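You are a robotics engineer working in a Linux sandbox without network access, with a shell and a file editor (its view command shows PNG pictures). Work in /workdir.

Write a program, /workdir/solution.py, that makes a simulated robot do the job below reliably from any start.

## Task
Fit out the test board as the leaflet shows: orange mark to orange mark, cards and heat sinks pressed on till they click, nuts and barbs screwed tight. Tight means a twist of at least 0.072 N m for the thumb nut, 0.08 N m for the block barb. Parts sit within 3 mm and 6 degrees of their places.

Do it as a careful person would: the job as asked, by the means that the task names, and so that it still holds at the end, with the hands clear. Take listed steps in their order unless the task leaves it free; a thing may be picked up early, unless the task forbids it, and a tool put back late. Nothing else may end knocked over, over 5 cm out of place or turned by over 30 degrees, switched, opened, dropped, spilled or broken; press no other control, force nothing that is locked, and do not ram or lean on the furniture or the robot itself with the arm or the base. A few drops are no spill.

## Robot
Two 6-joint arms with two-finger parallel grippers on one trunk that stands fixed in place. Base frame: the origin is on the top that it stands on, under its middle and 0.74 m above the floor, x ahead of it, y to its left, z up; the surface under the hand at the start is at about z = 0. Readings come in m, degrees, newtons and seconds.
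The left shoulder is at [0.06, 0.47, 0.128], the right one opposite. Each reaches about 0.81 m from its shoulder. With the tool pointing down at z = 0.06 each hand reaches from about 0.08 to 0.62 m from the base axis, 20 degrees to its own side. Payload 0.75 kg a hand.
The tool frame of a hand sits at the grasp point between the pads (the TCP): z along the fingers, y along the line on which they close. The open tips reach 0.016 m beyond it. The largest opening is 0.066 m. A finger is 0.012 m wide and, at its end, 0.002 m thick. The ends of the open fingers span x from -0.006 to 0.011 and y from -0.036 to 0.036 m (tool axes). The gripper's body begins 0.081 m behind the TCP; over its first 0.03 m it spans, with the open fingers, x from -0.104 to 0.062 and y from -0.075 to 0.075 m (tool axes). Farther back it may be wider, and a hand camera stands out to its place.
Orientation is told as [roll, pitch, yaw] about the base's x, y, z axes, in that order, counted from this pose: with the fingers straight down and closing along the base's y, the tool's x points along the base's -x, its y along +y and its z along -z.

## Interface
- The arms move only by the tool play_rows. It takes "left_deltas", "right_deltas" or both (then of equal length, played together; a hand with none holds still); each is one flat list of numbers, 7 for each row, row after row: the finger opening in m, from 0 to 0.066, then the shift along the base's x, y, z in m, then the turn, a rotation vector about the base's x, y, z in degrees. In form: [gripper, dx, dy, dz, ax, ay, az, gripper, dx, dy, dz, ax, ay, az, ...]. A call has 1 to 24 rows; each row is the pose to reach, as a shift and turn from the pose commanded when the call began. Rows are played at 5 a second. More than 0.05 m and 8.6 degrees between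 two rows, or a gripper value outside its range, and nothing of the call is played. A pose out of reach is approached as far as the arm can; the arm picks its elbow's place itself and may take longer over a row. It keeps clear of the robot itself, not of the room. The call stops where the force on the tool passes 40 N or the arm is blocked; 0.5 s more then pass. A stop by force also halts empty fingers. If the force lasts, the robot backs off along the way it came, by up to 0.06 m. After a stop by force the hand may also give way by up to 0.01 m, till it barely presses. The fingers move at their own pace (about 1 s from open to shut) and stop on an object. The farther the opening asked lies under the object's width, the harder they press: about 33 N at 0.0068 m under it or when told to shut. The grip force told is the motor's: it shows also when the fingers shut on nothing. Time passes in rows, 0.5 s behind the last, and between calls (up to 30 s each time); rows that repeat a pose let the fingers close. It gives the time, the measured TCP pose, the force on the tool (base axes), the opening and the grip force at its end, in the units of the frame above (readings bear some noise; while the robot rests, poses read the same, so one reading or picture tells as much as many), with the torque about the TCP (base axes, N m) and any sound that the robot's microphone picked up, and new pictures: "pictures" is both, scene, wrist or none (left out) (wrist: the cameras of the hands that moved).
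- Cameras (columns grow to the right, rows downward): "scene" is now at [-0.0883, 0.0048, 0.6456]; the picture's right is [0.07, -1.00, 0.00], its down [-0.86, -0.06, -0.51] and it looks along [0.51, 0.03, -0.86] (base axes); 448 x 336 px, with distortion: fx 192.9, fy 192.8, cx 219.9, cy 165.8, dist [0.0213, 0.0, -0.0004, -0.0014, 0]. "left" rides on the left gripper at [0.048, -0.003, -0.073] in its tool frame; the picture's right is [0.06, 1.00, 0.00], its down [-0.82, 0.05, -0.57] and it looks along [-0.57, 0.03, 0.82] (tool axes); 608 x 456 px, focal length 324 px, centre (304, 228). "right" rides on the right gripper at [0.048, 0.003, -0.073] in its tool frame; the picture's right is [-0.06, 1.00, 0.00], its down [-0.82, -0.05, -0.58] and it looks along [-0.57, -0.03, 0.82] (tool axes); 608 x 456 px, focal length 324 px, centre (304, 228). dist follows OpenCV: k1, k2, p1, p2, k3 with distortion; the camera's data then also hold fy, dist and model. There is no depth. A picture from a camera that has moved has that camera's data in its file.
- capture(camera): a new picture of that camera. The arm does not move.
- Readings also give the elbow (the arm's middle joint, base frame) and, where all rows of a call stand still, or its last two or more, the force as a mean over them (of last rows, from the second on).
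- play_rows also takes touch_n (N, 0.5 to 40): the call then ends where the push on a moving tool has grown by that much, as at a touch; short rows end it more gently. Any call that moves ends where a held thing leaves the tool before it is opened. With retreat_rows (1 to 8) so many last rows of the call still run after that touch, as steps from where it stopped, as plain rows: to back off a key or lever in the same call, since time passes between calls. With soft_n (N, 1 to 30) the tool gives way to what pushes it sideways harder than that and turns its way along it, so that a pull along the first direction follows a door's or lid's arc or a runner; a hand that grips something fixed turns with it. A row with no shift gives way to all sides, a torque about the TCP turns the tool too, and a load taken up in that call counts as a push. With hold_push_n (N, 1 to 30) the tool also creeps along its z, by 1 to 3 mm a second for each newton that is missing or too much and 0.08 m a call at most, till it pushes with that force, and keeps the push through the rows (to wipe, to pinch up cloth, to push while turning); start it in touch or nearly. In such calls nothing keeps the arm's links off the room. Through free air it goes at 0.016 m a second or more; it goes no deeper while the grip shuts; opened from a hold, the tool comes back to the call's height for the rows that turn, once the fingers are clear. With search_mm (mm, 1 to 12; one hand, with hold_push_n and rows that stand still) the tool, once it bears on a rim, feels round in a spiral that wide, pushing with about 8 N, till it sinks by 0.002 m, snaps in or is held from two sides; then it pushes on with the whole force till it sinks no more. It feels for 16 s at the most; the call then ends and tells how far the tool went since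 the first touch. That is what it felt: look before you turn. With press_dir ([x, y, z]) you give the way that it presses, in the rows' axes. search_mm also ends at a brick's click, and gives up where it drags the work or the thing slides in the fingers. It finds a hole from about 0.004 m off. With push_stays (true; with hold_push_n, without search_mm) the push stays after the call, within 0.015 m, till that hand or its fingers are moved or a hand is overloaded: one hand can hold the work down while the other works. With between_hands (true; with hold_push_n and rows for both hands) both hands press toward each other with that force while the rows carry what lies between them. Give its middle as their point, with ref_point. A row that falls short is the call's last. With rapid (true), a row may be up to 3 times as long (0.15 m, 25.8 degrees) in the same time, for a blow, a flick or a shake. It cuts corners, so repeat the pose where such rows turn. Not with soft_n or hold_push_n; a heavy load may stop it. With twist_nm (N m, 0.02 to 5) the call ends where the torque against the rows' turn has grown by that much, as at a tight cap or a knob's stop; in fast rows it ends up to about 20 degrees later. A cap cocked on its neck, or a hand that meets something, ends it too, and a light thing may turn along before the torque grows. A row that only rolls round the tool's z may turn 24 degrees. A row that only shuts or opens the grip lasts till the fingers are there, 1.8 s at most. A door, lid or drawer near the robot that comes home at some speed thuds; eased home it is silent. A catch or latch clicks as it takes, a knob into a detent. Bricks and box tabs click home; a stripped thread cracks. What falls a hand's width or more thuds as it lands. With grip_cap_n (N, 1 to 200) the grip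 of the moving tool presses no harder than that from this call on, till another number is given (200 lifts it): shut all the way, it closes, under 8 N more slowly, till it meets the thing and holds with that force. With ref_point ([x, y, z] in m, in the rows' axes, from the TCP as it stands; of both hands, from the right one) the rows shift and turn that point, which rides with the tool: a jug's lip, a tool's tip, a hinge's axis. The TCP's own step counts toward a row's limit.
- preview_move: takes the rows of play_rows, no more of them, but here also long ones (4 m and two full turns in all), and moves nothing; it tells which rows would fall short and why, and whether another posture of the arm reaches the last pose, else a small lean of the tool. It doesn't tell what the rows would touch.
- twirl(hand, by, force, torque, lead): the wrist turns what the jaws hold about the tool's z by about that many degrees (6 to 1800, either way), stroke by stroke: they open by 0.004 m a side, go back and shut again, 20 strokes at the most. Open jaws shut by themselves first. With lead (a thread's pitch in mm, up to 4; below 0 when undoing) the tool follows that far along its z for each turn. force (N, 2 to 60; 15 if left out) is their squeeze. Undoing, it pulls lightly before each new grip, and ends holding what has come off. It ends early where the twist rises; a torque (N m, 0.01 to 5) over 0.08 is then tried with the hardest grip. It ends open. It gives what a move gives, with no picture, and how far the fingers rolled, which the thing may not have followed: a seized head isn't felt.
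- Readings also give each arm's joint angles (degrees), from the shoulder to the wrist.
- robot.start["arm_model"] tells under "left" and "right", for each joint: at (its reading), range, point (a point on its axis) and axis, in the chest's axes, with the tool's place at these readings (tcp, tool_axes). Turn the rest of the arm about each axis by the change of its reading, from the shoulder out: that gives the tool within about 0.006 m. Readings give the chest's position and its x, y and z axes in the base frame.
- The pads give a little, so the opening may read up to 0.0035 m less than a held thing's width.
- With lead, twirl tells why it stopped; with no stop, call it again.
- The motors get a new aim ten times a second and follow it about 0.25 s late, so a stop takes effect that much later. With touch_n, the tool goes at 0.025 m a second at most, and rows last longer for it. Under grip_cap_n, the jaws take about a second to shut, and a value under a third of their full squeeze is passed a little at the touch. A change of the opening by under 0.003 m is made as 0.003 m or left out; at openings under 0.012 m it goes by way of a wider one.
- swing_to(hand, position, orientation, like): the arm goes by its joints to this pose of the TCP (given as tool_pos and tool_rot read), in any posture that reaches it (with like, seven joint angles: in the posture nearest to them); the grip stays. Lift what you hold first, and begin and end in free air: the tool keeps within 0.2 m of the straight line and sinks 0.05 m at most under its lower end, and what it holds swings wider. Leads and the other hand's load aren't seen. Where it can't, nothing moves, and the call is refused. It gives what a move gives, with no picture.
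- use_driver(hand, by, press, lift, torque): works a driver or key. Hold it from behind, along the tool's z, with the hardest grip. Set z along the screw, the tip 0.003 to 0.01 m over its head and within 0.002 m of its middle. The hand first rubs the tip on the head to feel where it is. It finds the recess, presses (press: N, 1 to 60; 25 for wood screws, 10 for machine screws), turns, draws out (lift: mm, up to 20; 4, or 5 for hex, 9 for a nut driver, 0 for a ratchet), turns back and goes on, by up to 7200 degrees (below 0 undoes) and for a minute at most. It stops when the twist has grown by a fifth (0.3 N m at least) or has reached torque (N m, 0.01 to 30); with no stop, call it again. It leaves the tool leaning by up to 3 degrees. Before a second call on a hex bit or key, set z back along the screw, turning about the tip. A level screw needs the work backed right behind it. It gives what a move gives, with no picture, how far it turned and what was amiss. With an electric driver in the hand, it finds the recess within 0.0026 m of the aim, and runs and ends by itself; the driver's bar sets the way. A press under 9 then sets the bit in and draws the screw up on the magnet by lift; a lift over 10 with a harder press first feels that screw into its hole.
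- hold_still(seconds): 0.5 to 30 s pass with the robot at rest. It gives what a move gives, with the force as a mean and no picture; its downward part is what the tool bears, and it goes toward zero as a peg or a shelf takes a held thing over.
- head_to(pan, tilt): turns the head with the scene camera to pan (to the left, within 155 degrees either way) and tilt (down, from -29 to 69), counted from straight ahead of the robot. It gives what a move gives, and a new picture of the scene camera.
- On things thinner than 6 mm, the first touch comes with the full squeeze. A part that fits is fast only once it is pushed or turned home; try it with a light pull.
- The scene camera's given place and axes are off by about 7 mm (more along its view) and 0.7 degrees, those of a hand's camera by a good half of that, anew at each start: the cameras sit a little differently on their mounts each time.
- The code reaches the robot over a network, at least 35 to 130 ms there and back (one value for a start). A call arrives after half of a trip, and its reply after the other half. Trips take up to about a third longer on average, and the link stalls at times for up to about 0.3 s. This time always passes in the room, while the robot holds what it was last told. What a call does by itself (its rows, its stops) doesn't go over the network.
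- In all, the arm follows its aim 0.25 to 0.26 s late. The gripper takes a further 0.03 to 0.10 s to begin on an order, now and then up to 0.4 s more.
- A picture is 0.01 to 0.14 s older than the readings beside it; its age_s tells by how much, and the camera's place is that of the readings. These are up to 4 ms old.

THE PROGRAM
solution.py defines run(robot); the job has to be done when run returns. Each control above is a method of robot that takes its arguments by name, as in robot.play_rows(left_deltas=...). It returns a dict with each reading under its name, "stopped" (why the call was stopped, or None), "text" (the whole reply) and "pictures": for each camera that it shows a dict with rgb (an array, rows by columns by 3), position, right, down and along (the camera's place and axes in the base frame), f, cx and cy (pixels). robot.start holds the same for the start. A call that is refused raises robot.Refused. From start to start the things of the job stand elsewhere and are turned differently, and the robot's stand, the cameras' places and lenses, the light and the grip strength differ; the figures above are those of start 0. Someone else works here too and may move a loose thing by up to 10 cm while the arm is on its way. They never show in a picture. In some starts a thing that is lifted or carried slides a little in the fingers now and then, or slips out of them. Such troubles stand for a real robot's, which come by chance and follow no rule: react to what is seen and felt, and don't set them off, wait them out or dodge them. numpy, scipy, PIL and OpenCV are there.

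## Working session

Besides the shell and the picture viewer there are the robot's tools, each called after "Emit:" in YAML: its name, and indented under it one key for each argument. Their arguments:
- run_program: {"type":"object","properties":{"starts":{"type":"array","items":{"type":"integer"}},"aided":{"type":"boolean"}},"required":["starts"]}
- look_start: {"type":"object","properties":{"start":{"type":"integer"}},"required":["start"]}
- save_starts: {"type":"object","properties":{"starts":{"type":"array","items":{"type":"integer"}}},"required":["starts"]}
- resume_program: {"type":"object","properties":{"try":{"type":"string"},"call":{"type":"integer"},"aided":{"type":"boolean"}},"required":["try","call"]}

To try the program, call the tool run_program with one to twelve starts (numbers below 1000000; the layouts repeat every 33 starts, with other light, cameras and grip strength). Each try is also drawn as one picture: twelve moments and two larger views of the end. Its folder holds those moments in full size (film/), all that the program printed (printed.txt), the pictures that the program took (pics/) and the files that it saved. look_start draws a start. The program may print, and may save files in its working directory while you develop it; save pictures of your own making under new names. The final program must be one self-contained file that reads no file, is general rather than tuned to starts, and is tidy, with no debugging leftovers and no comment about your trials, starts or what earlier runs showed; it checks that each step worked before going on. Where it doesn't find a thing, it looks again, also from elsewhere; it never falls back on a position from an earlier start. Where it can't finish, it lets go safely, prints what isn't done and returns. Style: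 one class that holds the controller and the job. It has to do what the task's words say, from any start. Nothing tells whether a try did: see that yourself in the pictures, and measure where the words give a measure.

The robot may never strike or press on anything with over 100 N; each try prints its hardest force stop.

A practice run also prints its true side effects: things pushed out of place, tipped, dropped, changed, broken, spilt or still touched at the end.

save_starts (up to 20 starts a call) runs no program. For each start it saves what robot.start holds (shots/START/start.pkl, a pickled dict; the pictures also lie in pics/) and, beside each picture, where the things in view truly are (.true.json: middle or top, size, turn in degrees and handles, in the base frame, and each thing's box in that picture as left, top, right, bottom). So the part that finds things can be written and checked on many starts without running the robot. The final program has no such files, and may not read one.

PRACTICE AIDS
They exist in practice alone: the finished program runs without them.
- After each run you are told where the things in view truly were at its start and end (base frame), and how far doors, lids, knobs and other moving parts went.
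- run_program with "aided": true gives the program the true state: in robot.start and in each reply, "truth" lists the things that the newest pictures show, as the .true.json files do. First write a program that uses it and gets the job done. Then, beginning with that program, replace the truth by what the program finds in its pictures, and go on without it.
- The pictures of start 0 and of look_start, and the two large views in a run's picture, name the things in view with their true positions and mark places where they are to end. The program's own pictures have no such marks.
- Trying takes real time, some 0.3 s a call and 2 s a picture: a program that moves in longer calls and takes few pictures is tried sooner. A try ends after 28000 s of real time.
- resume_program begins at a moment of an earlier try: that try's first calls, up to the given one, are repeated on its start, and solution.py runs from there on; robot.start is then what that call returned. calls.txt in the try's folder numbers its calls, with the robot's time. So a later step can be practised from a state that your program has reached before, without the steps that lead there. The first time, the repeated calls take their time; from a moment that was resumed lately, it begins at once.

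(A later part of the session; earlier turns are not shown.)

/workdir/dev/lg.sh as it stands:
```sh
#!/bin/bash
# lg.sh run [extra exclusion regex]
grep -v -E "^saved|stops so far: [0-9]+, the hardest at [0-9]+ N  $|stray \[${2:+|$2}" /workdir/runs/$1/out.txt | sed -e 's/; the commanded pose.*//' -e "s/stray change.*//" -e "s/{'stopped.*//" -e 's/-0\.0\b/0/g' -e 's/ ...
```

```bash
free -m; cat /sys/fs/cgroup/memory.max /sys/fs/cgroup/memory.peak /sys/fs/cgroup/memory.events 2>/dev/null; dmesg 2>/dev/null | tail -5; cat /workdir/dev/tools.py; cat /workdir/src/40_search.py
```

```text
               total        used        free      shared  buff/cache   available
Mem:            3984         391        2857          13        1002        3593
Swap:              0           0           0
import sys,time,pickle,os,glob; sys.path.insert(0,'/workdir/dev')
from job import *
np.set_printoptions(precision=2,suppress=True,linewidth=190)
MODELS=dict(F1=FINGERS[1],F0=FINGERS[-1],PALM=PALM,FORE=FORE,UPPER=UPPER,**{k.name:k.model for k in KINDS}); KIND={k.name:k for k in KINDS}
def load(run,tag=None,ns=None,state='state.pkl'):
    d=glob.glob(f'/workdir/runs/{run}')[0]; st=pickle.load(open(d+'/'+state,'rb')); arms={a['name']:Record(**a) for a in st['arms']}; V=[]
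    for f in sorted(glob.glob(d+'/w/*.pkl'),key=lambda f:int(os.path.basename(f)[:-4])):
        if ns is not None and int(os.path.basename(f)[:-4]) not in ns: continue
        m=pickle.load(open(f,'rb'))
        if tag is not None and m['tag'] not in ([tag] if isinstance(tag,str) else tag): continue
        v=Record(**m); v.rgb=cv2.imread(f[:-3]+'png')[:,:,::-1].copy(); v.centre=np.array([303.5,227.5]); v.arm=arms[m['arm']]; v.run=run
        v.blockers=[(MODELS[n],T) for n,T in v.blockers]; v.cover=[(MODELS[n],T) for n,T in v.cover]
        V.append(v)
    st=Record(**st); st.arms=list(arms.values()); st.dir=d
    st.shift=np.r_[np.round((st.base[:2,3]-(-303,-25))/50)*50+(-303,-25),0]
    return V,st
def truth(st):
    return [(k[0],np.array(k[1:])+st.shift,t.get('yaw',t.get('turn')),t) for k,t in st.things.items()]
def dummy(st):
    j=Job.__new__(Job); j.random=np.random.default_rng(0); j.arms=st.arms; j.base=st.base; j.parts=[]; j.leaflet=st.leaflet; j.maps={}
    for a in j.arms: a.load=None
    j.furnish(); return j
def vis(model,T,v,others=()):
    E=model.edges; eye=(invert(T)@v.pose)[:3,3]; d=unit(eye-E[:,:3]); a,b=(d*E[:,6:9]).sum(1),(d*E[:,9:12]).sum(1)
    k=np.nonzero(np.where(E[:,12]>0,a*b<0,np.maximum(a,b)>0.1))[0]
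    return k[~hidden_by(model,eye,E[k,:3])]
def crop(v,items,centre,half,size=380,gamma=0.8,upright=True):
    """virtual camera aimed at centre, showing +-half mm, z up; items=[(model,T)]"""
    c=np.array(centre,float); d=c-v.pose[:3,3]; P=facing(d,-Z if abs(unit(d)[2])<0.97 else -X,v.pose[:3,3]); f=size/2/half*length(d)
    w=Record(pose=P,f=f,centre=np.array([size/2,size/2])); K=lambda u:np.array([[u.f,0,u.centre[0]],[0,u.f,u.centre[1]],[0,0,1]])
    im=cv2.warpPerspective(v.rgb,K(v)@v.pose[:3,:3].T@P[:3,:3]@np.linalg.inv(K(w)),(size,size),flags=cv2.INTER_CUBIC|cv2.WARP_INVERSE_MAP)
    im=(255*(im/255.)**gamma).astype(np.uint8)
    for m,T,*col in items:
        k=vis(m,T,v)
        for p in project(w,carry(T,m.edges[k,:3]))[0]:
            if np.abs(p).max()<1e4: cv2.circle(im,(int(p[0]*4),int(p[1]*4)),4,col[0] if col else (255,0,255),-1,cv2.LINE_AA,2)
    cv2.putText(im,str(getattr(v,'n','')),(2,12),0,0.4,(255,255,0),1); return im
def ortho(v,T,xr,yr,z,res=0.15,gamma=0.8,tick=10):
    """plane z of frame T; image x = T.x to the right, image y = T.y up"""
    w=Record(pose=invert(T)@v.pose,f=v.f,centre=v.centre); sh=(int((xr[1]-xr[0])/res),int((yr[1]-yr[0])/res))
    im=from_above(w,v.rgb,(xr[0],yr[0]),sh,res,z); im=np.ascontiguousarray((255*(im/255.)**gamma).astype(np.uint8).transpose(1,0,2)[::-1])
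    return ticks(im,xr,yr,res,tick)
def ticks(im,xr,yr,res,tick):
    for x in np.arange(np.ceil(xr[0]/tick)*tick,xr[1],tick):
        for y in np.arange(np.ceil(yr[0]/tick)*tick,yr[1],tick):
            p=(int((x-xr[0])/res),int(im.shape[0]-1-(y-yr[0])/res)); cv2.drawMarker(im,p,(255,0,255) if x==0 or y==0 else (0,255,255),cv2.MARKER_CROSS,5,1)
            if y-tick<yr[0]: cv2.putText(im,'%d'%x,(p[0]-8,im.shape[0]-3),0,0.33,(255,0,0),1)
            if x-tick<xr[0]: cv2.putText(im,'%d'%y,(0,p[1]+3),0,0.33,(255,0,0),1)
    return im
def sheet(ims,cols,out='a'):
    H=max(i.shape[0] for i in ims);W=max(i.shape[1] for i in ims); ims=[np.pad(i,((0,H-i.shape[0]),(0,W-i.shape[1]),(0,0))) for i in ims]
    while len(ims)%cols: ims.append(np.zeros_like(ims[0]))
    cv2.imwrite(f'/workdir/v/{out}.png',np.vstack([np.hstack(ims[k:k+cols]) for k in range(0,len(ims),cols)])[:,:,::-1])
def flow(ims,width,out='a'):
    rows=[[]]
    for i in ims:
        if rows[-1] and sum(j.shape[1] for j in rows[-1])+i.shape[1]>width: rows.append([])
        rows[-1].append(i)
    R=[]
    for r in rows:
        H=max(i.shape[0] for i in r); a=np.hstack([np.pad(i,((0,H-i.shape[0]),(0,0),(0,0))) for i in r]); R.append(np.pad(a,((0,0),(0,max(0,width-a.shape[1])),(0,0))))
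    cv2.imwrite(f'/workdir/v/{out}.png',np.vstack(R)[:,:,::-1])
def thing(st,name,near=None):
    c=[(carry(st.base,np.array([k[1:]]))[0],t) for k,t in st.things.items() if k[0]==name]
    return min(c,key=lambda c:length(c[0]-near)) if near is not None else c[0]
def aim(V):
    """point where the views' aim rays meet"""
    A=np.zeros((3,3));b=np.zeros(3)
    for v in V: r=v.pose[:3,:3]@unit((0,110-228,324)); M=np.eye(3)-np.outer(r,r); A+=M; b+=M@v.pose[:3,3]
    return np.linalg.solve(A,b)
def share(model,T,V,blockers=(),w=0.6):
    a=b=0
    for v in V:
        P,px,n,s=edges_in_view(model,T,v,blockers(v) if callable(blockers) else blockers)
        if len(P):
            o,st=edge_profiles(v,px,n,3); a+=s@(st*np.exp(-0.5*(o/w)**2)).max(1); b+=s.sum()
    return a/max(b,1)
def fingermask(v):
    return []
def dims(make,P,sets,free=None,rounds=3,span=1.2,doubt=None,step=1.5,blockers=()):
    """sets=[[T,views]]; coordinate search on the edge share"""
    P=dict(P)
    for r in range(rounds):
        m=build(make(Record(**P)),step)
        if doubt is not None:
            for s in sets: s[0]=fit_edges([(m,v,blockers(v) if callable(blockers) else blockers) for v in s[1]],s[0],doubt,reaches=(6,3,2) if r==0 else (2,2))[0]
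        for k in (free or P):
            xs=P[k]+np.linspace(-1,1,7)*span*0.55**r
            sc=[np.mean([share(m,s[0],s[1],blockers,0.9 if r==0 else 0.6) for s in sets]) for m in (build(make(Record(**{**P,k:x})),step) for x in xs)]
            i=int(np.argmax(sc)); x=xs[i]
            if 0<i<6: x+=(xs[1]-xs[0])*(sc[i+1]-sc[i-1])/(4*sc[i]-2*sc[i+1]-2*sc[i-1]+1e-12)
            P[k]=round(float(x),2)
    m=build(make(Record(**P)),step); print(P,'share',[round(share(m,s[0],s[1],blockers),2) for s in sets]); return P,m
def revive(run,at=None):
    """A job as it was at a checkpoint (the last one up to call at)."""
    d=glob.glob(f'/workdir/runs/{run}')[0]; f=d+'/state.pkl'
    if at is not None: f=d+'/w/at%d.pk'%max(n for n in (int(f.split('at')[-1][:-3]) for f in glob.glob(d+'/w/at*.pk')) if n<=at)
    st=pickle.load(open(f,'rb')); j=Job.__new__(Job); j.random=np.random.default_rng(0); j.maps={}
    j.parts=[Record(**{**p,'kind':KIND[p['kind']]}) for p in st['parts']]
    j.arms=[Record(**{**a,'load':None if a['load'] is None else j.parts[a['load']]}) for a in st['arms']]
    j.base,j.leaflet=st['base'],st['leaflet']; j.blanks=[(KIND[k],p) for k,p in st['blanks']]; j.furnish(); j.things=st['things']; j.note=lambda *a:None; j.mishaps=[]; return j
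def why(j,part,pose=None,rise=LIFT):
    pose=part.pose if pose is None else pose; kind=part.kind; tools=pose@kind.tool
    for arm in j.arms:
        q=joints_for(arm,tools); above=carry(tools,PALM.corners)[...,2].min(1)>5
        r=above&within_range(arm,q,2*DEG); b=r&within_range(arm,joints_for(arm,backed(tools,STAND_OFF)),1.5*DEG); u=b&within_range(arm,joints_for(arm,raised(tools,rise)),1.5*DEG)
        o=u&(off_own_body(arm,q)>-3); f=np.isfinite(j.reach_costs(arm,tools,kind.width,part,rise))
        print('   ',arm.name,'above',above.sum(),'range',r.sum(),'backed',b.sum(),'raised',u.sum(),'own',o.sum(),'free',f.sum(),np.flatnonzero(f)[:20])
def gname(kind,g):
    n=[i for i,h in enumerate(kind.grasps) if h is g]
    return n[0] if n else 'IMPROVISED skew %.0f span %.0f'%(length(gap(g.start,g.tool)[3:])/DEG,g.span)


# ------------------------------------------------------------------------------------ searching pictures for models

EXPLAINED, COVERED = 254, 255
CELL, LEVELS = 3, np.arange(3, 70, 8)


def colour_names(rgb):
    """Each pixel's place in COLOURS, with the light's cast taken out."""
    logs = np.log(cv2.GaussianBlur(rgb, (0, 0), 0.8) + np.float32(6))
    red, blue, bright = logs[..., 0] - logs[..., 1], logs[..., 2] - logs[..., 1], logs.max(-1)
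    pale = (np.abs(red) < 0.12) & (np.abs(blue + 0.03) < 0.18) & (bright > 4.4)
    if pale.mean() > 0.05:
        red, blue = red - np.median(red[pale]), blue - np.median(blue[pale])
    glints = cv2.GaussianBlur(np.abs(bright - cv2.GaussianBlur(bright, (0, 0), 2)), (0, 0), 2) > 0.018
    rules = {'blue': (blue > 0.13) & (red < -0.18), 'green': (red < -0.14) & (blue < 0.08),
             'red': (red > 0.4) & (blue > -0.25), 'orange': (red > 0.34) & (blue < -0.25),
             'gold': (blue < -0.26) & (glints | (blue + red < -0.62)), 'dark': bright < 4.3,
             'grey': (np.abs(red) < 0.14) & (np.abs(blue + 0.04) < 0.24)}
    return np.select(list(rules.values()), [COLOURS.index(name) for name in rules]).astype(np.uint8)


def outline_mask(view, bodies, rim=3):
    """The pixels that the bodies cover, and a rim around them."""
    mask = np.zeros(view.rgb.shape[:2], np.uint8)
    for model, T in bodies:
        for piece in model.pieces:
            corners = carry(T, piece.corners)
            depth = project(view, corners)[1]
            front = depth > 12
            share = ((depth[front, None] - 12) / (depth[front, None] - depth[~front]))[..., None]
            cut = (1 - share) * corners[front, None] + share * corners[~front]
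            if front.any():
                pixels = project(view, np.vstack([corners[front], cut.reshape(-1, 3)]))[0]
                cv2.fillConvexPoly(mask, cv2.convexHull(pixels.round().astype(np.int32)), 1)
    return cv2.dilate(mask, np.ones((2 * rim + 1, 2 * rim + 1), np.uint8)) > 0


def prepare(view):
    """Adds the maps that a search reads: the edges' doubled directions at two scales, and the colours."""
    if hasattr(view, 'fields'):
        return
    tone = tone_of(view).astype(np.float32)
    across, down = cv2.Sobel(tone, -1, 1, 0, scale=1 / 8), cv2.Sobel(tone, -1, 0, 1, scale=1 / 8)
    add = lambda image: cv2.transform(image, np.ones((1, 3)))
    doubled = np.dstack([add(across * across - down * down), add(2 * across * down)])
    size = cv2.magnitude(doubled[..., 0], doubled[..., 1]) + 1e-6
    covered = outline_mask(view, view.blockers)
    covered[[0, -1]] = covered[:, [0, -1]] = True
    strength = edge_strength(view, np.sqrt(size), tone[..., 1]) ** 2 * ~covered
    edges = np.dstack([doubled * (strength / size)[..., None], strength])
    view.fields = []
    for blur in (float(np.clip(550 / view.pose[2, 3], 2, 4)), 1.0):
        spread = cv2.GaussianBlur(edges, (0, 0), blur)
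        view.fields.append((127 * spread[..., :2] / (spread[..., 2:] + 0.16 / blur)).astype(np.int8).reshape(-1, 2))
    edgy = np.uint8(length(spread[..., :2]) > 0.15)
    edges = view.fields[1].reshape(*edgy.shape, 2) * edgy[..., None] / np.float32(127)
    spread = cv2.GaussianBlur(np.dstack([edges, length(edges)]), (0, 0), 5)
    view.edgy = cv2.dilate(255 * edgy, np.ones((7, 7), np.uint8))
    view.knotty = np.uint8(np.clip(850 * (spread[..., 2] - length(spread[..., :2])), 0, 255))
    view.colours = np.where(covered, COVERED, colour_names(view.rgb)).astype(np.uint8)


def strokes_in(view):
    """For each pixel and for eight directions: the strongest edge close by, from 0 to 255."""
    if not hasattr(view, 'strokes'):
        tone = tone_of(view).astype(np.float32)
        across, down = cv2.Sobel(tone, -1, 1, 0, scale=1 / 8), cv2.Sobel(tone, -1, 0, 1, scale=1 / 8)
        slopes = [length(across * float(np.cos(k * np.pi / 8)) + down * float(np.sin(k * np.pi / 8))) for k in range(8)]
        view.strokes = np.dstack([cv2.dilate(np.uint8(255 * edge_strength(view, slopes[k] - 2 * slopes[k - 4], tone[..., 1]) ** 2),
                                             np.ones((3, 3), np.uint8)) for k in range(8)]).reshape(-1, 8)
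    return view.strokes


def masked(view, bodies, lined=(), rim=3):
    """A copy of the view in which a search passes over the bodies, and over the edges of the lined ones."""
    prepare(view)
    lines = np.zeros(view.rgb.shape[:2], np.uint8)
    for model, T in lined:
        columns, rows = edges_in_view(model, T, view)[1].round().astype(int).T
        lines[rows, columns] = 1
    covered = outline_mask(view, bodies, rim) | (cv2.dilate(lines, np.ones((7, 7), np.uint8)) > 0)
    return Record(**{**vars(view), 'colours': np.maximum(view.colours, covered * np.uint8(EXPLAINED))})


def pixel_index(view, flat):
    """Where the rays (x / z and y / z in the camera's frame) fall in the flattened picture."""
    rows, columns = view.rgb.shape[:2]
    u, v = flat[0] * view.f + np.float32(view.centre[0] + 0.5), flat[1] * view.f + np.float32(view.centre[1] + 0.5)
    return np.clip(v, 0, rows - 1).astype(np.int32) * columns + np.clip(u, 0, columns - 1).astype(np.int32)


def aspect_of(sight):
    polar, azimuth = np.arccos(0.9999 * sight[..., 2]), np.arctan2(sight[..., 1], sight[..., 0])
    return (polar * 8 / np.pi).astype(int) * 16 + (azimuth * 7.999 / np.pi + 8).astype(int)


def aspects_of(model):
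    """For 8 x 16 directions of sight: some of the model's visible edge points and of its coloured spots."""
    if not hasattr(model, 'aspects'):
        random, edges, skin = np.random.default_rng(0), model.edges, model.skin[model.skin[:, 6] > 0]
        edges, skin, lines, spots = random.permutation(edges)[:1200], random.permutation(skin)[:300], [], []
        for polar, azimuth in (grid(range(8), range(-8, 8)) + 0.5) * np.pi / 8:
            sight = np.array([np.sin(polar) * np.cos(azimuth), np.sin(polar) * np.sin(azimuth), np.cos(polar)])
            left, right = edges[:, 6:9] @ sight, edges[:, 9:12] @ sight
            seen = edges[np.where(edges[:, 12] > 0, left * right < 0, np.maximum(left, right) > 0.12)][:300]
            seen = seen[~hidden_by(model, 2000 * sight, seen[:, :3])] if len(seen) else edges
            share = np.cumsum(seen[:, 13] * length(np.cross(seen[:, 3:6], sight)))
            lines.append(seen[np.searchsorted(share, (np.arange(56) + 0.5) / 56 * share[-1]), :6])
            seen = skin[skin[:, 3:6] @ sight > 0.25]
            seen = seen[~hidden_by(model, 2000 * sight, seen[:, :3])] if len(seen) else skin
            spots.append(np.resize(seen[:, [0, 1, 2, 6]], (24, 4)))
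        model.aspects = np.float32(lines).transpose(0, 2, 1).copy(), np.float32(spots).transpose(0, 2, 1).copy()
    return model.aspects


def likeness(model, poses, views, fine):
    """How well the pictures bear out the model at each pose, by its edges and by its colours (each up to 1).

    fine: 0 goes by the edges' main direction around each point, 1 by that right at it, 2 by any edge close to it."""
    lines, spots = aspects_of(model)
    sums, poses, size = np.zeros((4, len(poses))), np.float32(poses), length(model.corners).max()
    for view in views:
        back = np.float32(invert(view.pose))
        place = carry(back, poses[:, :3, 3])
        ahead = np.flatnonzero((np.abs(place[:, :2]) < place[:, 2:] * (0.94, 0.7) + size).all(1)
                               & (length(place) < 480 + size))
        if not len(ahead):
            continue
        prepare(view)
        axes, place = back[:3, :3] @ poses[ahead, :3, :3], place[ahead, :, None]
        aspect = aspect_of(unit(-(place * axes).sum(1)))
        weight = np.minimum(200 / length(place[..., 0]), 1.3) ** 2
        x, y, z = (axes @ lines[aspect, :3] + place).transpose(1, 0, 2)
        dx, dy, dz = (axes @ lines[aspect, 3:]).transpose(1, 0, 2)
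        x, y = x / np.maximum(z, 1), y / np.maximum(z, 1)
        dx, dy, index = dx - x * dz, dy - y * dz, pixel_index(view, (x, y))
        behind = view.colours.take(index)
        shown = behind < EXPLAINED
        doubled = np.array([dy * dy - dx * dx, -2 * dx * dy]) * (shown / (dx * dx + dy * dy + np.float32(1e-6)))
        if fine < 2:
            match = (np.moveaxis(view.fields[fine].take(index, 0), -1, 0) * doubled).sum(0) / 127
        else:
            match = strokes_in(view)[index, np.rint(np.arctan2(*doubled[::-1]) * 4 / np.pi).astype(int)] * shown / 255
        one_sided = ((match - (match.sum(1) / (shown.sum(1) + 1e-6))[:, None]) * doubled).mean(2)
        x, y, z = (axes @ spots[aspect, :3] + place).transpose(1, 0, 2)
        names = view.colours.take(pixel_index(view, (x / np.maximum(z, 1), y / np.maximum(z, 1))))
        sums[:, ahead] += weight * [match.mean(1) - 0.7 * np.hypot(*one_sided),
                                    shown.mean(1) + 0.15 * (behind == EXPLAINED).mean(1),
                                    (names == spots[aspect, 3]).mean(1), (names < EXPLAINED).mean(1)]
    return sums[0] / (sums[1] + 0.3), sums[2] / (sums[3] + 0.3)


def distinct(kind, poses, values, count, crowd=3):
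    """The best of the poses that differ from each other, no more than a crowd in one place."""
    chosen = []
    while len(chosen) < count and len(values) and values.max() > 0:
        best = poses[np.argmax(values)]
        chosen.append(best)
        away, axes = length(poses[:, :3, 3] - best[:3, 3]), np.einsum('nij,ij->nj', poses[:, :3, :3], best[:3, :3])
        heading = (1, axes[:, 0], np.abs(axes[:, 0]))[kind.folds]
        crowded = sum(length(pose[:3, 3] - best[:3, 3]) < 14 for pose in chosen) >= crowd
        alike = (away < (7 if crowd < count else 3)) & (axes[:, 2] > 0.85) & (heading > 0.85)
        values = np.where(alike | (away < 14) & crowded, 0, values)
    return np.reshape(chosen, (-1, 4, 4))


def climb(score, poses, spread, random, rounds=6):
    """Improves each of the poses by random steps of falling size. Gives the poses and their scores, best first."""
    for k in range(rounds):
        steps = random.normal(size=(len(poses), 60, 6)) * spread * 0.72 ** k * random.uniform(0.2, 1, (len(poses), 60, 1))
        steps[:, 0] = 0
        trials = nudged(poses[:, None], steps)
        values = score(trials.reshape(-1, 4, 4), int(k >= rounds // 2)).reshape(len(poses), -1)
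        poses = trials[np.arange(len(poses)), values.argmax(1)]
    order = np.argsort(-values.max(1))
    return poses[order], values.max(1)[order]


def volume_of(views, name, region, levels):
    """The mean of one of the pictures' maps, from 0 to 1, in the cells of the region at each of the levels."""
    shape = tuple((np.ptp(region, axis=0) // CELL).astype(int))
    cells, sums = region[0] + CELL * grid(*map(range, shape)), np.zeros((len(levels), *shape, 2), np.float32)
    for view in views:
        rays = np.c_[cells, np.zeros(len(cells))] - view.pose[:3, 3]
        near = ((length(rays) < 480) & (rays @ view.pose[:3, 2] > 60)).reshape(*shape, 1)
        image = np.dstack([getattr(view, name), np.full_like(view.colours, 255)]) * (view.colours < EXPLAINED)[..., None]
        for level, height in zip(sums, levels[levels < view.pose[2, 3] - 20]):
            level += near * from_above(view, image, region[0], shape, CELL, height)
    return sums[..., 0] / (sums[..., 1] + 100)


def knots_in(views, region):
    """The places where edges of all directions meet, as on a small part, and how strongly; strongest first."""
    knots = cv2.GaussianBlur(volume_of(views, 'knotty', region, np.array([10, 16, 26])).max(0), (0, 0), 1.3)
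    cells = np.argwhere((knots == cv2.dilate(knots, np.ones((7, 7)))) & (knots > 0.25))
    order = np.argsort(-knots[tuple(cells.T)])
    return region[0] + CELL * cells[order], knots[tuple(cells[order].T)]


def orientations(kind):
    """The ways in which a part may lie, each as a list of its turns about the vertical."""
    for rest in [*kind.rests, *kind.leans]:
        folds = kind.folds if abs(rest[2, 2]) > 0.9 else 1
        turns = (round(2 * np.pi * kind.radius / 6) + 8) // folds if folds else 1
        yield about(Z, np.arange(turns) * 2 * np.pi / turns / max(folds, 1)) @ rest


def dropped(kind, poses, ground, tips=False):
    """The poses, raised or lowered till the part rests on the ground. tips: it also tips over till it lies lowest."""
    poses, points = poses.copy(), np.float32(kind.outline[::len(kind.outline) // 100 + 1])
    ground = cv2.erode(ground, np.ones((5, 5), np.uint8))
    for part in np.array_split(poses, len(poses) // 2000 + 1):
        places = carry(np.float32(part), points)
        under = height_at(ground, places)
        lifts, rows = np.float32(under - places[..., 2]), np.flatnonzero(tips & (np.ptp(under, axis=1) > 2))
        levers = np.float32(places[rows, :, :2] - part[rows, None, :2, 3]).transpose(0, 2, 1)
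        for size in (0.16, 0.08, 0.08, 0.04, 0.02) * bool(len(rows)):
            slopes = np.float32(size * grid((0, -1, 1), (0, -1, 1)))
            trials = lifts[rows, None] - slopes @ levers
            best = trials.max(2).argmin(1)
            lifts[rows] = trials[np.arange(len(rows)), best]
            part[rows] = nudged(part[rows], slopes[best] @ [(0, 0, 0, 0, -1, 0), (0, 0, 0, 1, 0, 0)])
        part[:, 2, 3] += lifts.max(1)
    return poses


def poses_around(kind, place, reach):
    steps = grid(*[np.arange(-20, 21, 2)] * 2, [0])
    spots = frame(np.r_[place, 0] + steps[length(steps) < reach])
    return (spots[:, None] @ np.vstack(list(orientations(kind)))).reshape(-1, 4, 4)


def poses_on_edges(kind, views, region, most=20000):
    """The poses in the region at which the part's upper edges lie best on edges in the pictures."""
    reach, found = int(kind.radius / CELL) + 2, []
    volume = volume_of(views, 'edgy', region + CELL * reach * np.array([[-1], [1]]), LEVELS)
    rows, columns = np.array(volume.shape[1:]) - 2 * reach
    cells = np.c_[region[0] + CELL * grid(range(rows), range(columns)), np.zeros(rows * columns)]
    for turns in orientations(kind):
        points = aspects_of(kind.model)[0][aspect_of(turns[0, 2, :3]), :3, ::2].T
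        for T in turns:
            places = carry(T, points) - carry(T, kind.model.corners)[:, 2].min() * Z
            steps = np.c_[np.clip(places[:, 2] // 8, 0, len(LEVELS) - 1), places[:, :2] / CELL + reach + 0.5]
            share = sum(volume[k, i:i + rows, j:j + columns] for k, i, j in steps.astype(int)).ravel() / len(steps)
            best = np.flatnonzero(share > 0.45)
            best = best[np.argsort(-share[best])[:4 * most // len(turns)]]
            found.append((frame(cells[best]) @ T, share[best]))
    poses, shares = (np.concatenate(column) for column in zip(*found))
    return poses[np.argsort(-shares)[:most]]
```

```bash
cd /workdir/dev; ./lg.sh 031_start94 'stroke|regrip|saved|tighten| other ' | awk '/===== memory/{f=1} f' | cut -c1-190
```

```text
===== memory stick t 1850.7
1167 examined 0.62 [0 0 0.3 | 0 0 0] 0.04 left memory stick at [ -7.7 283.4 21.9] up [0. 0. 1.] true [ -8. 283. 22.] yaw -90.0 tilt 0 1.28
 take memory stick left 0 lean 0 w 6.8 fits True
1170 stand-off [0.1 -0.3 0.9 | 0 -0.7 -0.2] 0.54 
1172 arrived [0.5 -0.7 -0.2 | -0.2 0 0] 
1172 settled [0.5 -0.7 -0.2 | -0.2 0 0] 
1174 closed -0.80 31.30 
1176 grip [-0.5 0.3 -1.0 | 0.3 -0.4 0.1] 0.46 [-0.9 0.3 -0.8 | 0.3 -0.5 0.1] False 
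1180 grip [0 -0.5 0 | 1.4 0.1 0] 0.47 [-0.9 -0.2 -0.8 | 1.7 -0.4 0.2] True 
1183 grip [0.1 0.1 -0.1 | -0.3 0 -0.1] 0.47 [-0.8 -0.1 -0.9 | 1.3 -0.4 0.1] True 
1186 aimed [0.4 -1.0 15.6 | 0.3 0 -0.3] 
1187 dipped [0.4 -0.8 9.6 | 0.8 0.2 0] [0.3 0.1 4.2] 
1188 lowered [0.6 -1.5 5.4 | 0.3 0 0] [-0.9 -0.2 11.7] 
1190 grip [-0.1 0.3 0.2 | -1.1 -0.2 0] 0.46 [-1.0 0.2 -0.7 | 0.3 -0.6 0.1] True 
1190 lodged 5.18 
1191 press 8 [ 0. 0.2 11.6] -0.20 False 
1192 press 12 [-0.5 1.8 12.7] -0.41 False 
1193 press 16 [-1.1 1.4 14.9] -0.41 False 
1194 press 20 [ 1.5 -2.7 14.9] -0.51 False 
1195 press 24 [ 0.5 -1.6 16.5] -1.49 False 
 1196 play_rows heard: snap 
1196 press 28 [ 0.1 -2.4 15.1] -5.02 True 
1207 verified [0.5 0.6 0.2 | 4.7 -0.5 0.1] 0.68 proud 1.00 memory stick at [ 0.5 102.6 35. ] up [0.01 0.08 1. ] true [ 0. 102. 35.] yaw -90.0 tilt 2 
===== memory stick t 1908.5
1211 not found memory stick at [ -6.8 188.4 23.3] up [-0.03 0.1 0.99] true [ -8. 251. 22.] yaw -90.0 tilt 0 0.50
Setback: the memory stick is not where it was.
 search memory stick [ -6.85 188.42 23.26]
1226 examined 0.56 [0 0 -0.4 | 0 0 0] 0.05 left memory stick at [ -8.1 251.3 22.4] up [-0.01 0. 1. ] true [ -8. 251. 22.] yaw -90.0 tilt 0 1.14
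 take memory stick left 0 lean 0 w 6.8 fits True
1229 stand-off [0.3 0 1.1 | 0 -1.0 -0.2] 0.54 
1231 arrived [0.6 -1.5 0.7 | -0.4 -0.3 -0.2] 
1232 settled [0.4 0.1 0.4 | 0.1 -0.1 -0.2] 
1234 closed -0.80 32.30 
1236 grip [-0.5 0.2 -0.3 | 0 -1.2 0.2] 0.48 [-0.8 0.2 -0.8 | 0 -1.3 0.2] False 
1240 grip [0.2 -0.4 -0.2 | 1.3 0.4 0] 0.45 [-0.7 -0.2 -1.0 | 1.3 -0.8 0.2] True 
1243 grip [0 1.1 1.4 | -3.4 0.3 -0.2] 0.40 [-0.6 1.0 0.4 | -2.1 -0.6 0] True 
1247 aimed [0.6 -2.0 16.8 | 2.5 0.3 -0.1] 
1248 dipped [0.2 -1.7 10.3 | 3.1 0.6 0] [0.2 0.6 2.6] 
1249 spiral [0.5 -0.7 5.4 | 3.8 0.7 0] [-0.3 2.1 3.1] 
1250 lowered [0.4 -0.4 4.4 | 3.2 0.8 0] [-0.9 2.2 7.9] 
1252 grip [-0.1 0.1 -0.2 | -0.6 -0.3 0.1] 0.40 [-0.7 1.1 0.2 | -2.7 -0.9 0.1] True 
1252 lodged 4.58 
1253 press 8 [ 2.3 -3. 12.6] -0.40 False 
1254 press 12 [ 3.9 -3. 11.4] -0.52 False 
1255 press 16 [ 1.9 -2. 11.8] -0.52 False 
1256 press 20 [ 1.2 -2.7 14.3] -0.92 False 
1257 press 24 [ 2.6 -3.2 17.9] -1.72 False 
 1258 play_rows heard: snap 
1258 press 28 [ 1.9 -3.7 16.1] -5.19 True 
1269 verified [0.1 0.8 0.1 | 4.0 1.3 0.1] 0.71 proud 1.81 memory stick at [ 0.1 78.8 34.9] up [-0.02 0.07 1. ] true [ 0. 102. 35.] yaw -90.0 tilt 2 
===== memory stick t 1991.5
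1273 examined 0.63 [0 0 -0.1 | 0 0 0] 7.91 left memory stick at [ -8.5 219.1 21.9] up [-0. -0. 1.] true [ -8. 219. 22.] yaw 90.0 tilt 0 1.19
 take memory stick left 35 lean 25 w 6.8 fits False
1276 stand-off [0.3 -0.5 0.3 | 0.1 0.2 0.7] 0.50 
1278 arrived [0.5 -0.3 0.2 | 0.1 -0.1 0] 
1278 settled [0.5 -0.3 0.2 | 0.1 -0.1 0] 
1280 closed -0.80 31.90 
1282 grip [0.4 -0.1 -0.1 | 1.2 0.8 0.6] 0.51 [0 -0.1 -0.4 | 1.2 0.7 0.6] False 
 hand over from left
1286 grip [-0.4 0.4 0.2 | -0.6 -0.9 -0.2] 0.51 [-0.4 0.3 -0.3 | 0.6 -0.2 0.4] True 
 take memory stick right 29 lean 13 w 6.8 fits True
1289 stand-off [0.1 0.2 0.3 | 0 -0.2 0.3] 0.46 
1291 arrived [2.2 0.4 1.4 | 0.2 0 -0.1] 
1294 settled [-0.2 0.7 0.3 | -0.5 0.1 0.2] 
1296 closed -0.80 32.00 
1301 grip [0.4 0 -0.8 | -0.5 0.4 0.3] 0.44 [0 0 -0.9 | -0.5 0.9 0.3] False 
1307 grip [-0.9 0.8 1.1 | -1.8 0.2 0.5] 0.47 [-0.9 0.8 0.2 | -2.3 1.2 0.8] True 
1310 grip [0.3 -0.4 -0.1 | 2.0 -0.6 -0.8] 0.45 [-0.6 0.5 0 | -0.3 0.6 0] True 
1313 aimed [0.4 -0.2 15.7 | 0.7 0.3 0.2] 
1314 dipped [-0.2 -1.2 10.3 | 0 0.7 0.1] [-1.9 -2.3 1. ] 
1315 spiral [0.2 -1.7 7.8 | -0.4 0.9 -0.1] [ 0.7 -0.4 1.5] 
1316 lowered [0.4 -1.3 6.0 | -0.4 1.0 -0.2] [ 1.6 -2.4 6.1] 
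1318 grip [0.1 -0.2 -0.2 | 0.3 0 -0.3] 0.38 [-0.4 0.2 -0.1 | 0 0.6 -0.3] True 
1318 lodged 5.73 
1319 press 8 [3.5 1.9 6.9] -0.20 False 
1320 press 12 [1. 1.3 9.1] -0.80 False 
1321 press 16 [ 4.2 3.1 12.1] -1.08 False 
1322 press 20 [ 1.9 1.8 13.4] -1.66 False 
1323 press 24 [ 2.7 2.1 15.8] -2.15 False 
1324 press 28 [ 3.2 2.5 15.9] -3.09 False 
1325 press 32 [-0.3 0.4 20.1] -3.96 False 
1326 press 36 [ 2.1 0.8 21.8] -4.06 False 
1327 press 40 [ 2.1 0.9 23.1] -4.89 False 
1338 verified [0.7 -0.2 1.8 | 0.1 2.1 -0.1] 0.68 proud 4.29 memory stick at [ 0.7 -78.2 36.6] up [-0.04 0. 1. ] true [ 0. -78. 36.] yaw -90.0 tilt 2 
1344 press 8 [-0.2 0.2 9.3] -0.00 False 
1345 press 12 [ 0.8 1.3 11.3] -0.01 False 
 1346 play_rows heard: snap 
1346 press 16 [ 2.8 2.5 13.9] -0.89 True 
1353 verified [0.1 0.1 0.8 | -0.8 2.4 0] 0.63 proud 3.55 memory stick at [ 0.1 -77.9 35.6] up [-0.04 -0.01 1. ] true [ 0. -78. 36.] yaw -90.0 tilt 1 
1362 press 8 [ 3.7 4.8 12.4] -0.26 False 
1363 press 12 [ 3.5 2.6 13.3] -0.78 False 
1364 press 16 [ 3.1 2.2 15.6] -0.90 False 
1365 press 20 [ 3.9 2.1 17. ] -1.20 False 
1366 press 24 [ 0.2 -1.4 17.9] -1.31 False 
1367 press 28 [ 1.2 0.7 21.1] -1.41 False 
1368 press 32 [ 1.7 -0.3 22.1] -1.70 False 
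1369 press 36 [ 4.1 1.4 25.5] -1.80 False 
1370 press 40 [ 2.4 0.6 28.9] -1.60 False 
1371 press 44 [ 3.5 0.5 31.3] -1.70 False 
1372 press 48 [-1.1 -1.5 29.8] -1.86 False 
1373 press 52 [ 0.6 -3.3 34.2] -2.91 False 
1380 verified [0.9 -1.2 -0.9 | 2.9 -0.1 0.1] 0.48 proud -0.62 memory stick at [ 0.9 -79.2 33.9] up [0. 0.05 1. ] true [ 0. -82. 34.] yaw -90.0 tilt 14 
===== memory stick t 2134.4
1385 examined 0.56 [0 0 -0.8 | 0 0 0] 13.73 left memory stick at [ -8.3 186.9 22.2] up [-0. 0. 1.] true [ 0. 102. 35.] yaw -90.0 tilt 2 1.11
 take memory stick left 1 lean 0 w 6.8 fits True
1388 stand-off [0.2 -0.1 1.0 | 0 1.1 -0.4] 0.52 
1390 arrived [0.9 -0.5 0.4 | 0 0 0.2] 
1391 settled [0.5 -0.6 0.4 | 0 0 0.2] 
1393 closed -1.00 32.20 
1395 grip [0.5 -0.2 -0.1 | -0.4 -0.6 -0.3] 0.49 [1.0 -0.2 -0.5 | -0.4 -0.6 -0.3] False 
 hand over from left
1400 grip [-0.3 -0.1 0.4 | 2.1 0.8 0.4] 0.51 [0.7 -0.3 -0.1 | 1.7 0.2 0.1] True 
 take memory stick right 57 lean 37 w 36 fits False
1403 stand-off [-0.1 0.9 -0.7 | 0 -0.2 -0.1] 0.56 
1405 arrived [0.5 1.3 0.5 | -0.1 0.2 0.1] 
1406 settled [0.6 0.8 0.2 | -0.3 0.2 0.1] 
1408 closed -1.20 32.10 
1413 grip [-0.3 0.2 1.2 | 0.4 -0.9 0.1] 0.54 [-0.2 0.2 1.1 | 0.4 -0.9 0.1] False 
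 hand over from right
1419 grip [0.5 -0.1 -1.6 | 0.2 1.2 -0.2] 0.48 [0.3 0.1 -0.5 | 0.7 0.3 -0.1] True 
 hand over from right
1424 grip [0 0 0 | 0.3 0 0] 0.49 [0.3 0 -0.6 | 0.9 0.3 -0.2] True 
 hand over from right
1429 grip [0 0 -0.2 | 0.1 -0.1 0] 0.43 [0.3 0 -0.7 | 1.0 0.3 -0.1] True 
 take memory stick left 51 lean 84 w 6.8 fits False
1432 stand-off [0 0.8 0 | 0.1 -0.2 -0.4] 0.59 
1434 arrived [-0.2 0.3 1.1 | -0.4 0 0] 
1436 settled [-0.4 0.6 -0.2 | -0.1 -0.2 -0.1] 
1438 closed -1.00 32.20 
1443 grip [1.1 0.7 0.1 | -0.4 0.7 -0.4] 0.55 [1.3 0.7 0.1 | -0.4 0.7 -0.4] False 
 hand over from left
1449 grip [-0.1 -0.7 -0.2 | 0.1 -0.7 0.8] 0.65 [1.2 0 -0.1 | -0.3 0 0.4] True 
 take memory stick right 7 lean 30 w 6.8 fits True
1452 stand-off [-0.5 1.0 0.5 | 0.4 0.1 -0.2] 0.57 
1454 arrived [0 -0.7 -0.3 | 0.2 0 -0.1] 
1454 settled [0 -0.7 -0.3 | 0.2 0 -0.1] 
1456 closed -0.80 32.50 
1461 grip [-0.2 -0.1 -0.3 | 0.1 -1.0 -0.4] 0.48 [-0.9 -0.1 -0.3 | 0.1 -0.8 -0.4] False 
 hand over from right
1467 grip [0 0.6 0.5 | -1.8 0.9 -0.2] 0.50 [-0.9 0.5 0.2 | -1.7 0.1 -0.5] True 
 take memory stick left 66 lean 37 w 36 fits False
1470 stand-off [0.6 -0.6 0.3 | 0.6 -0.4 -0.1] 0.64 
1472 arrived [0 -0.6 -2.2 | 0 0.3 -0.1] 
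1477 settled [0.5 -0.5 -0.6 | -0.1 -0.1 0] 
1479 closed -1.20 31.40 
1484 grip [0.4 0 0 | -1.6 0.4 0.1] 0.61 [0.8 0 0.8 | -1.6 0.5 0.1] False 
 hand over from left
1490 grip [0.6 0.1 -0.6 | 0.6 -0.3 0] 0.52 [1.4 0.1 0.2 | -0.9 0.2 0.1] True 
 take memory stick right 1 lean 52 w 6.8 fits True
1493 stand-off [-0.4 0.1 1.2 | 0.1 -0.2 -0.6] 0.51 
1495 arrived [0.2 1.5 0 | 0.1 -0.3 -0.1] 
1496 settled [-0.1 0.8 0.1 | 0.2 0.2 -0.1] 
1498 closed -0.80 32.30 
1503 grip [0.4 -0.1 -0.4 | 0.1 -0.1 0.2] 0.46 [0.4 -0.1 0.2 | 0.1 -0.1 0.2] False 
1509 grip [-0.3 0.1 0.7 | -1.0 -0.1 -0.2] 0.48 [0 0.1 0.9 | -0.8 -0.2 0] True 
1512 grip [-0.1 0.3 0 | -1.0 -0.1 0] 0.45 [0 0.4 0.9 | -1.8 -0.3 0] True 
1516 aimed [1.3 1.2 17.1 | -0.7 0.1 -0.1] 
1517 dipped [0 0 9.5 | -1.5 0.9 0.1] [-1.7 -1.9 2.3] 
1518 lowered [-0.1 0.7 5.4 | -1.1 0.6 0.1] [-1. -0.3 11.5] 
1520 grip [0.1 1.2 -0.3 | -3.7 -0.2 -0.1] 0.36 [0.1 1.6 0.6 | -5.5 -0.5 -0.1] True 
1520 lodged 5.71 
1521 press 8 [ 0.1 0.8 12.9] -0.10 False 
1522 press 12 [ 0.1 0.2 15.1] -0.50 False 
1523 press 16 [ 0.4 1.6 12.3] -0.70 False 
1524 press 20 [ 0.2 0.6 13.8] -0.80 False 
1525 press 24 [ 1. 2.4 16.8] -0.90 False 
1526 press 28 [ 0.3 -0.1 15.5] -1.46 False 
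 1527 play_rows heard: snap 
1527 press 32 [ 2.5 4.2 12.8] -4.35 True 
1538 verified [0.4 -0.7 0.7 | -0.4 0.5 -0.1] 0.63 proud 1.21 memory stick at [ 0.4 -102.7 35.5] up [-0.01 -0.01 1. ] true [ 0. -81. 34.] yaw -90.0 tilt 11 
===== graphics card t 2362.3
1542 examined 0.69 [0 0 1.0 | 0 0 0] 5.10 left graphics card at [ 33.5 435.5 8.3] up [ 1. -0. -0.] 1.20
 take graphics card left 64 lean 0 w 50 fits False
1545 stand-off [0 0.3 0 | 0.2 0.1 -0.1] 0.80 
1547 arrived [1.4 0.7 1.5 | 0.1 0 0.2] 
1548 settled [0 0.5 0.2 | 0.1 0.3 0.2] 
1550 closed -1.80 31.60 
1552 grip [-0.6 -0.2 -0.6 | 0.3 -0.2 0.3] 0.76 [-0.3 -0.2 -1.2 | 0.3 0.1 0.3] False 
 hand over from left
1557 grip [-0.1 -0.3 -0.4 | -1.2 0.2 -0.3] 0.49 [-0.3 -0.6 -1.6 | -1.0 0.3 0] True 
 take graphics card right 1 lean 54 w 16.5 fits True
1560 stand-off [-0.3 -0.1 -0.4 | 0.2 0.3 0.2] 0.71 
1562 arrived [-1.0 1.6 1.1 | 0.1 0.1 0] 
1566 settled [0 -0.6 0.7 | -0.1 0.4 0.1] 
1568 closed -0.30 31.50 
1573 grip [-1.5 0.2 -0.5 | 0 1.1 0.3] 0.72 [-1.8 0.2 -1.3 | 0 0.9 0.3] False 
1579 grip [2.4 -0.7 -0.3 | 1.3 -1.1 -0.2] 0.52 [0.6 -0.5 -1.6 | 1.3 -0.2 0.1] True 
1582 grip [-0.2 0.2 -0.5 | -0.6 0.9 -0.1] 0.48 [0.4 -0.3 -2.1 | 0.6 0.7 0] True 
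1586 aimed [0.6 0.6 15.4 | -0.9 0.3 -0.1] 
1587 dipped [0.1 0 9.9 | -1.2 0.5 -0.1] [1.8 2. 0.3] 
 1588 play_rows heard: snap 
1588 lowered [-0.5 0.1 1.9 | -1.2 0.4 0] [ 3.2 4.7 14.1] 
1590 grip [0.1 -0.3 0.9 | 0.7 -0.8 0.1] 0.49 [0.5 -0.6 -1.2 | 1.3 -0.1 0.2] True 
1590 lodged 0.73 
1601 verified [2.2 0.3 -2.0 | 0 -0.5 0] 0.54 proud -1.89 graphics card at [128.8 10.3 46. ] up [ 0.01 -0. 1. ] 
LEFT []
```

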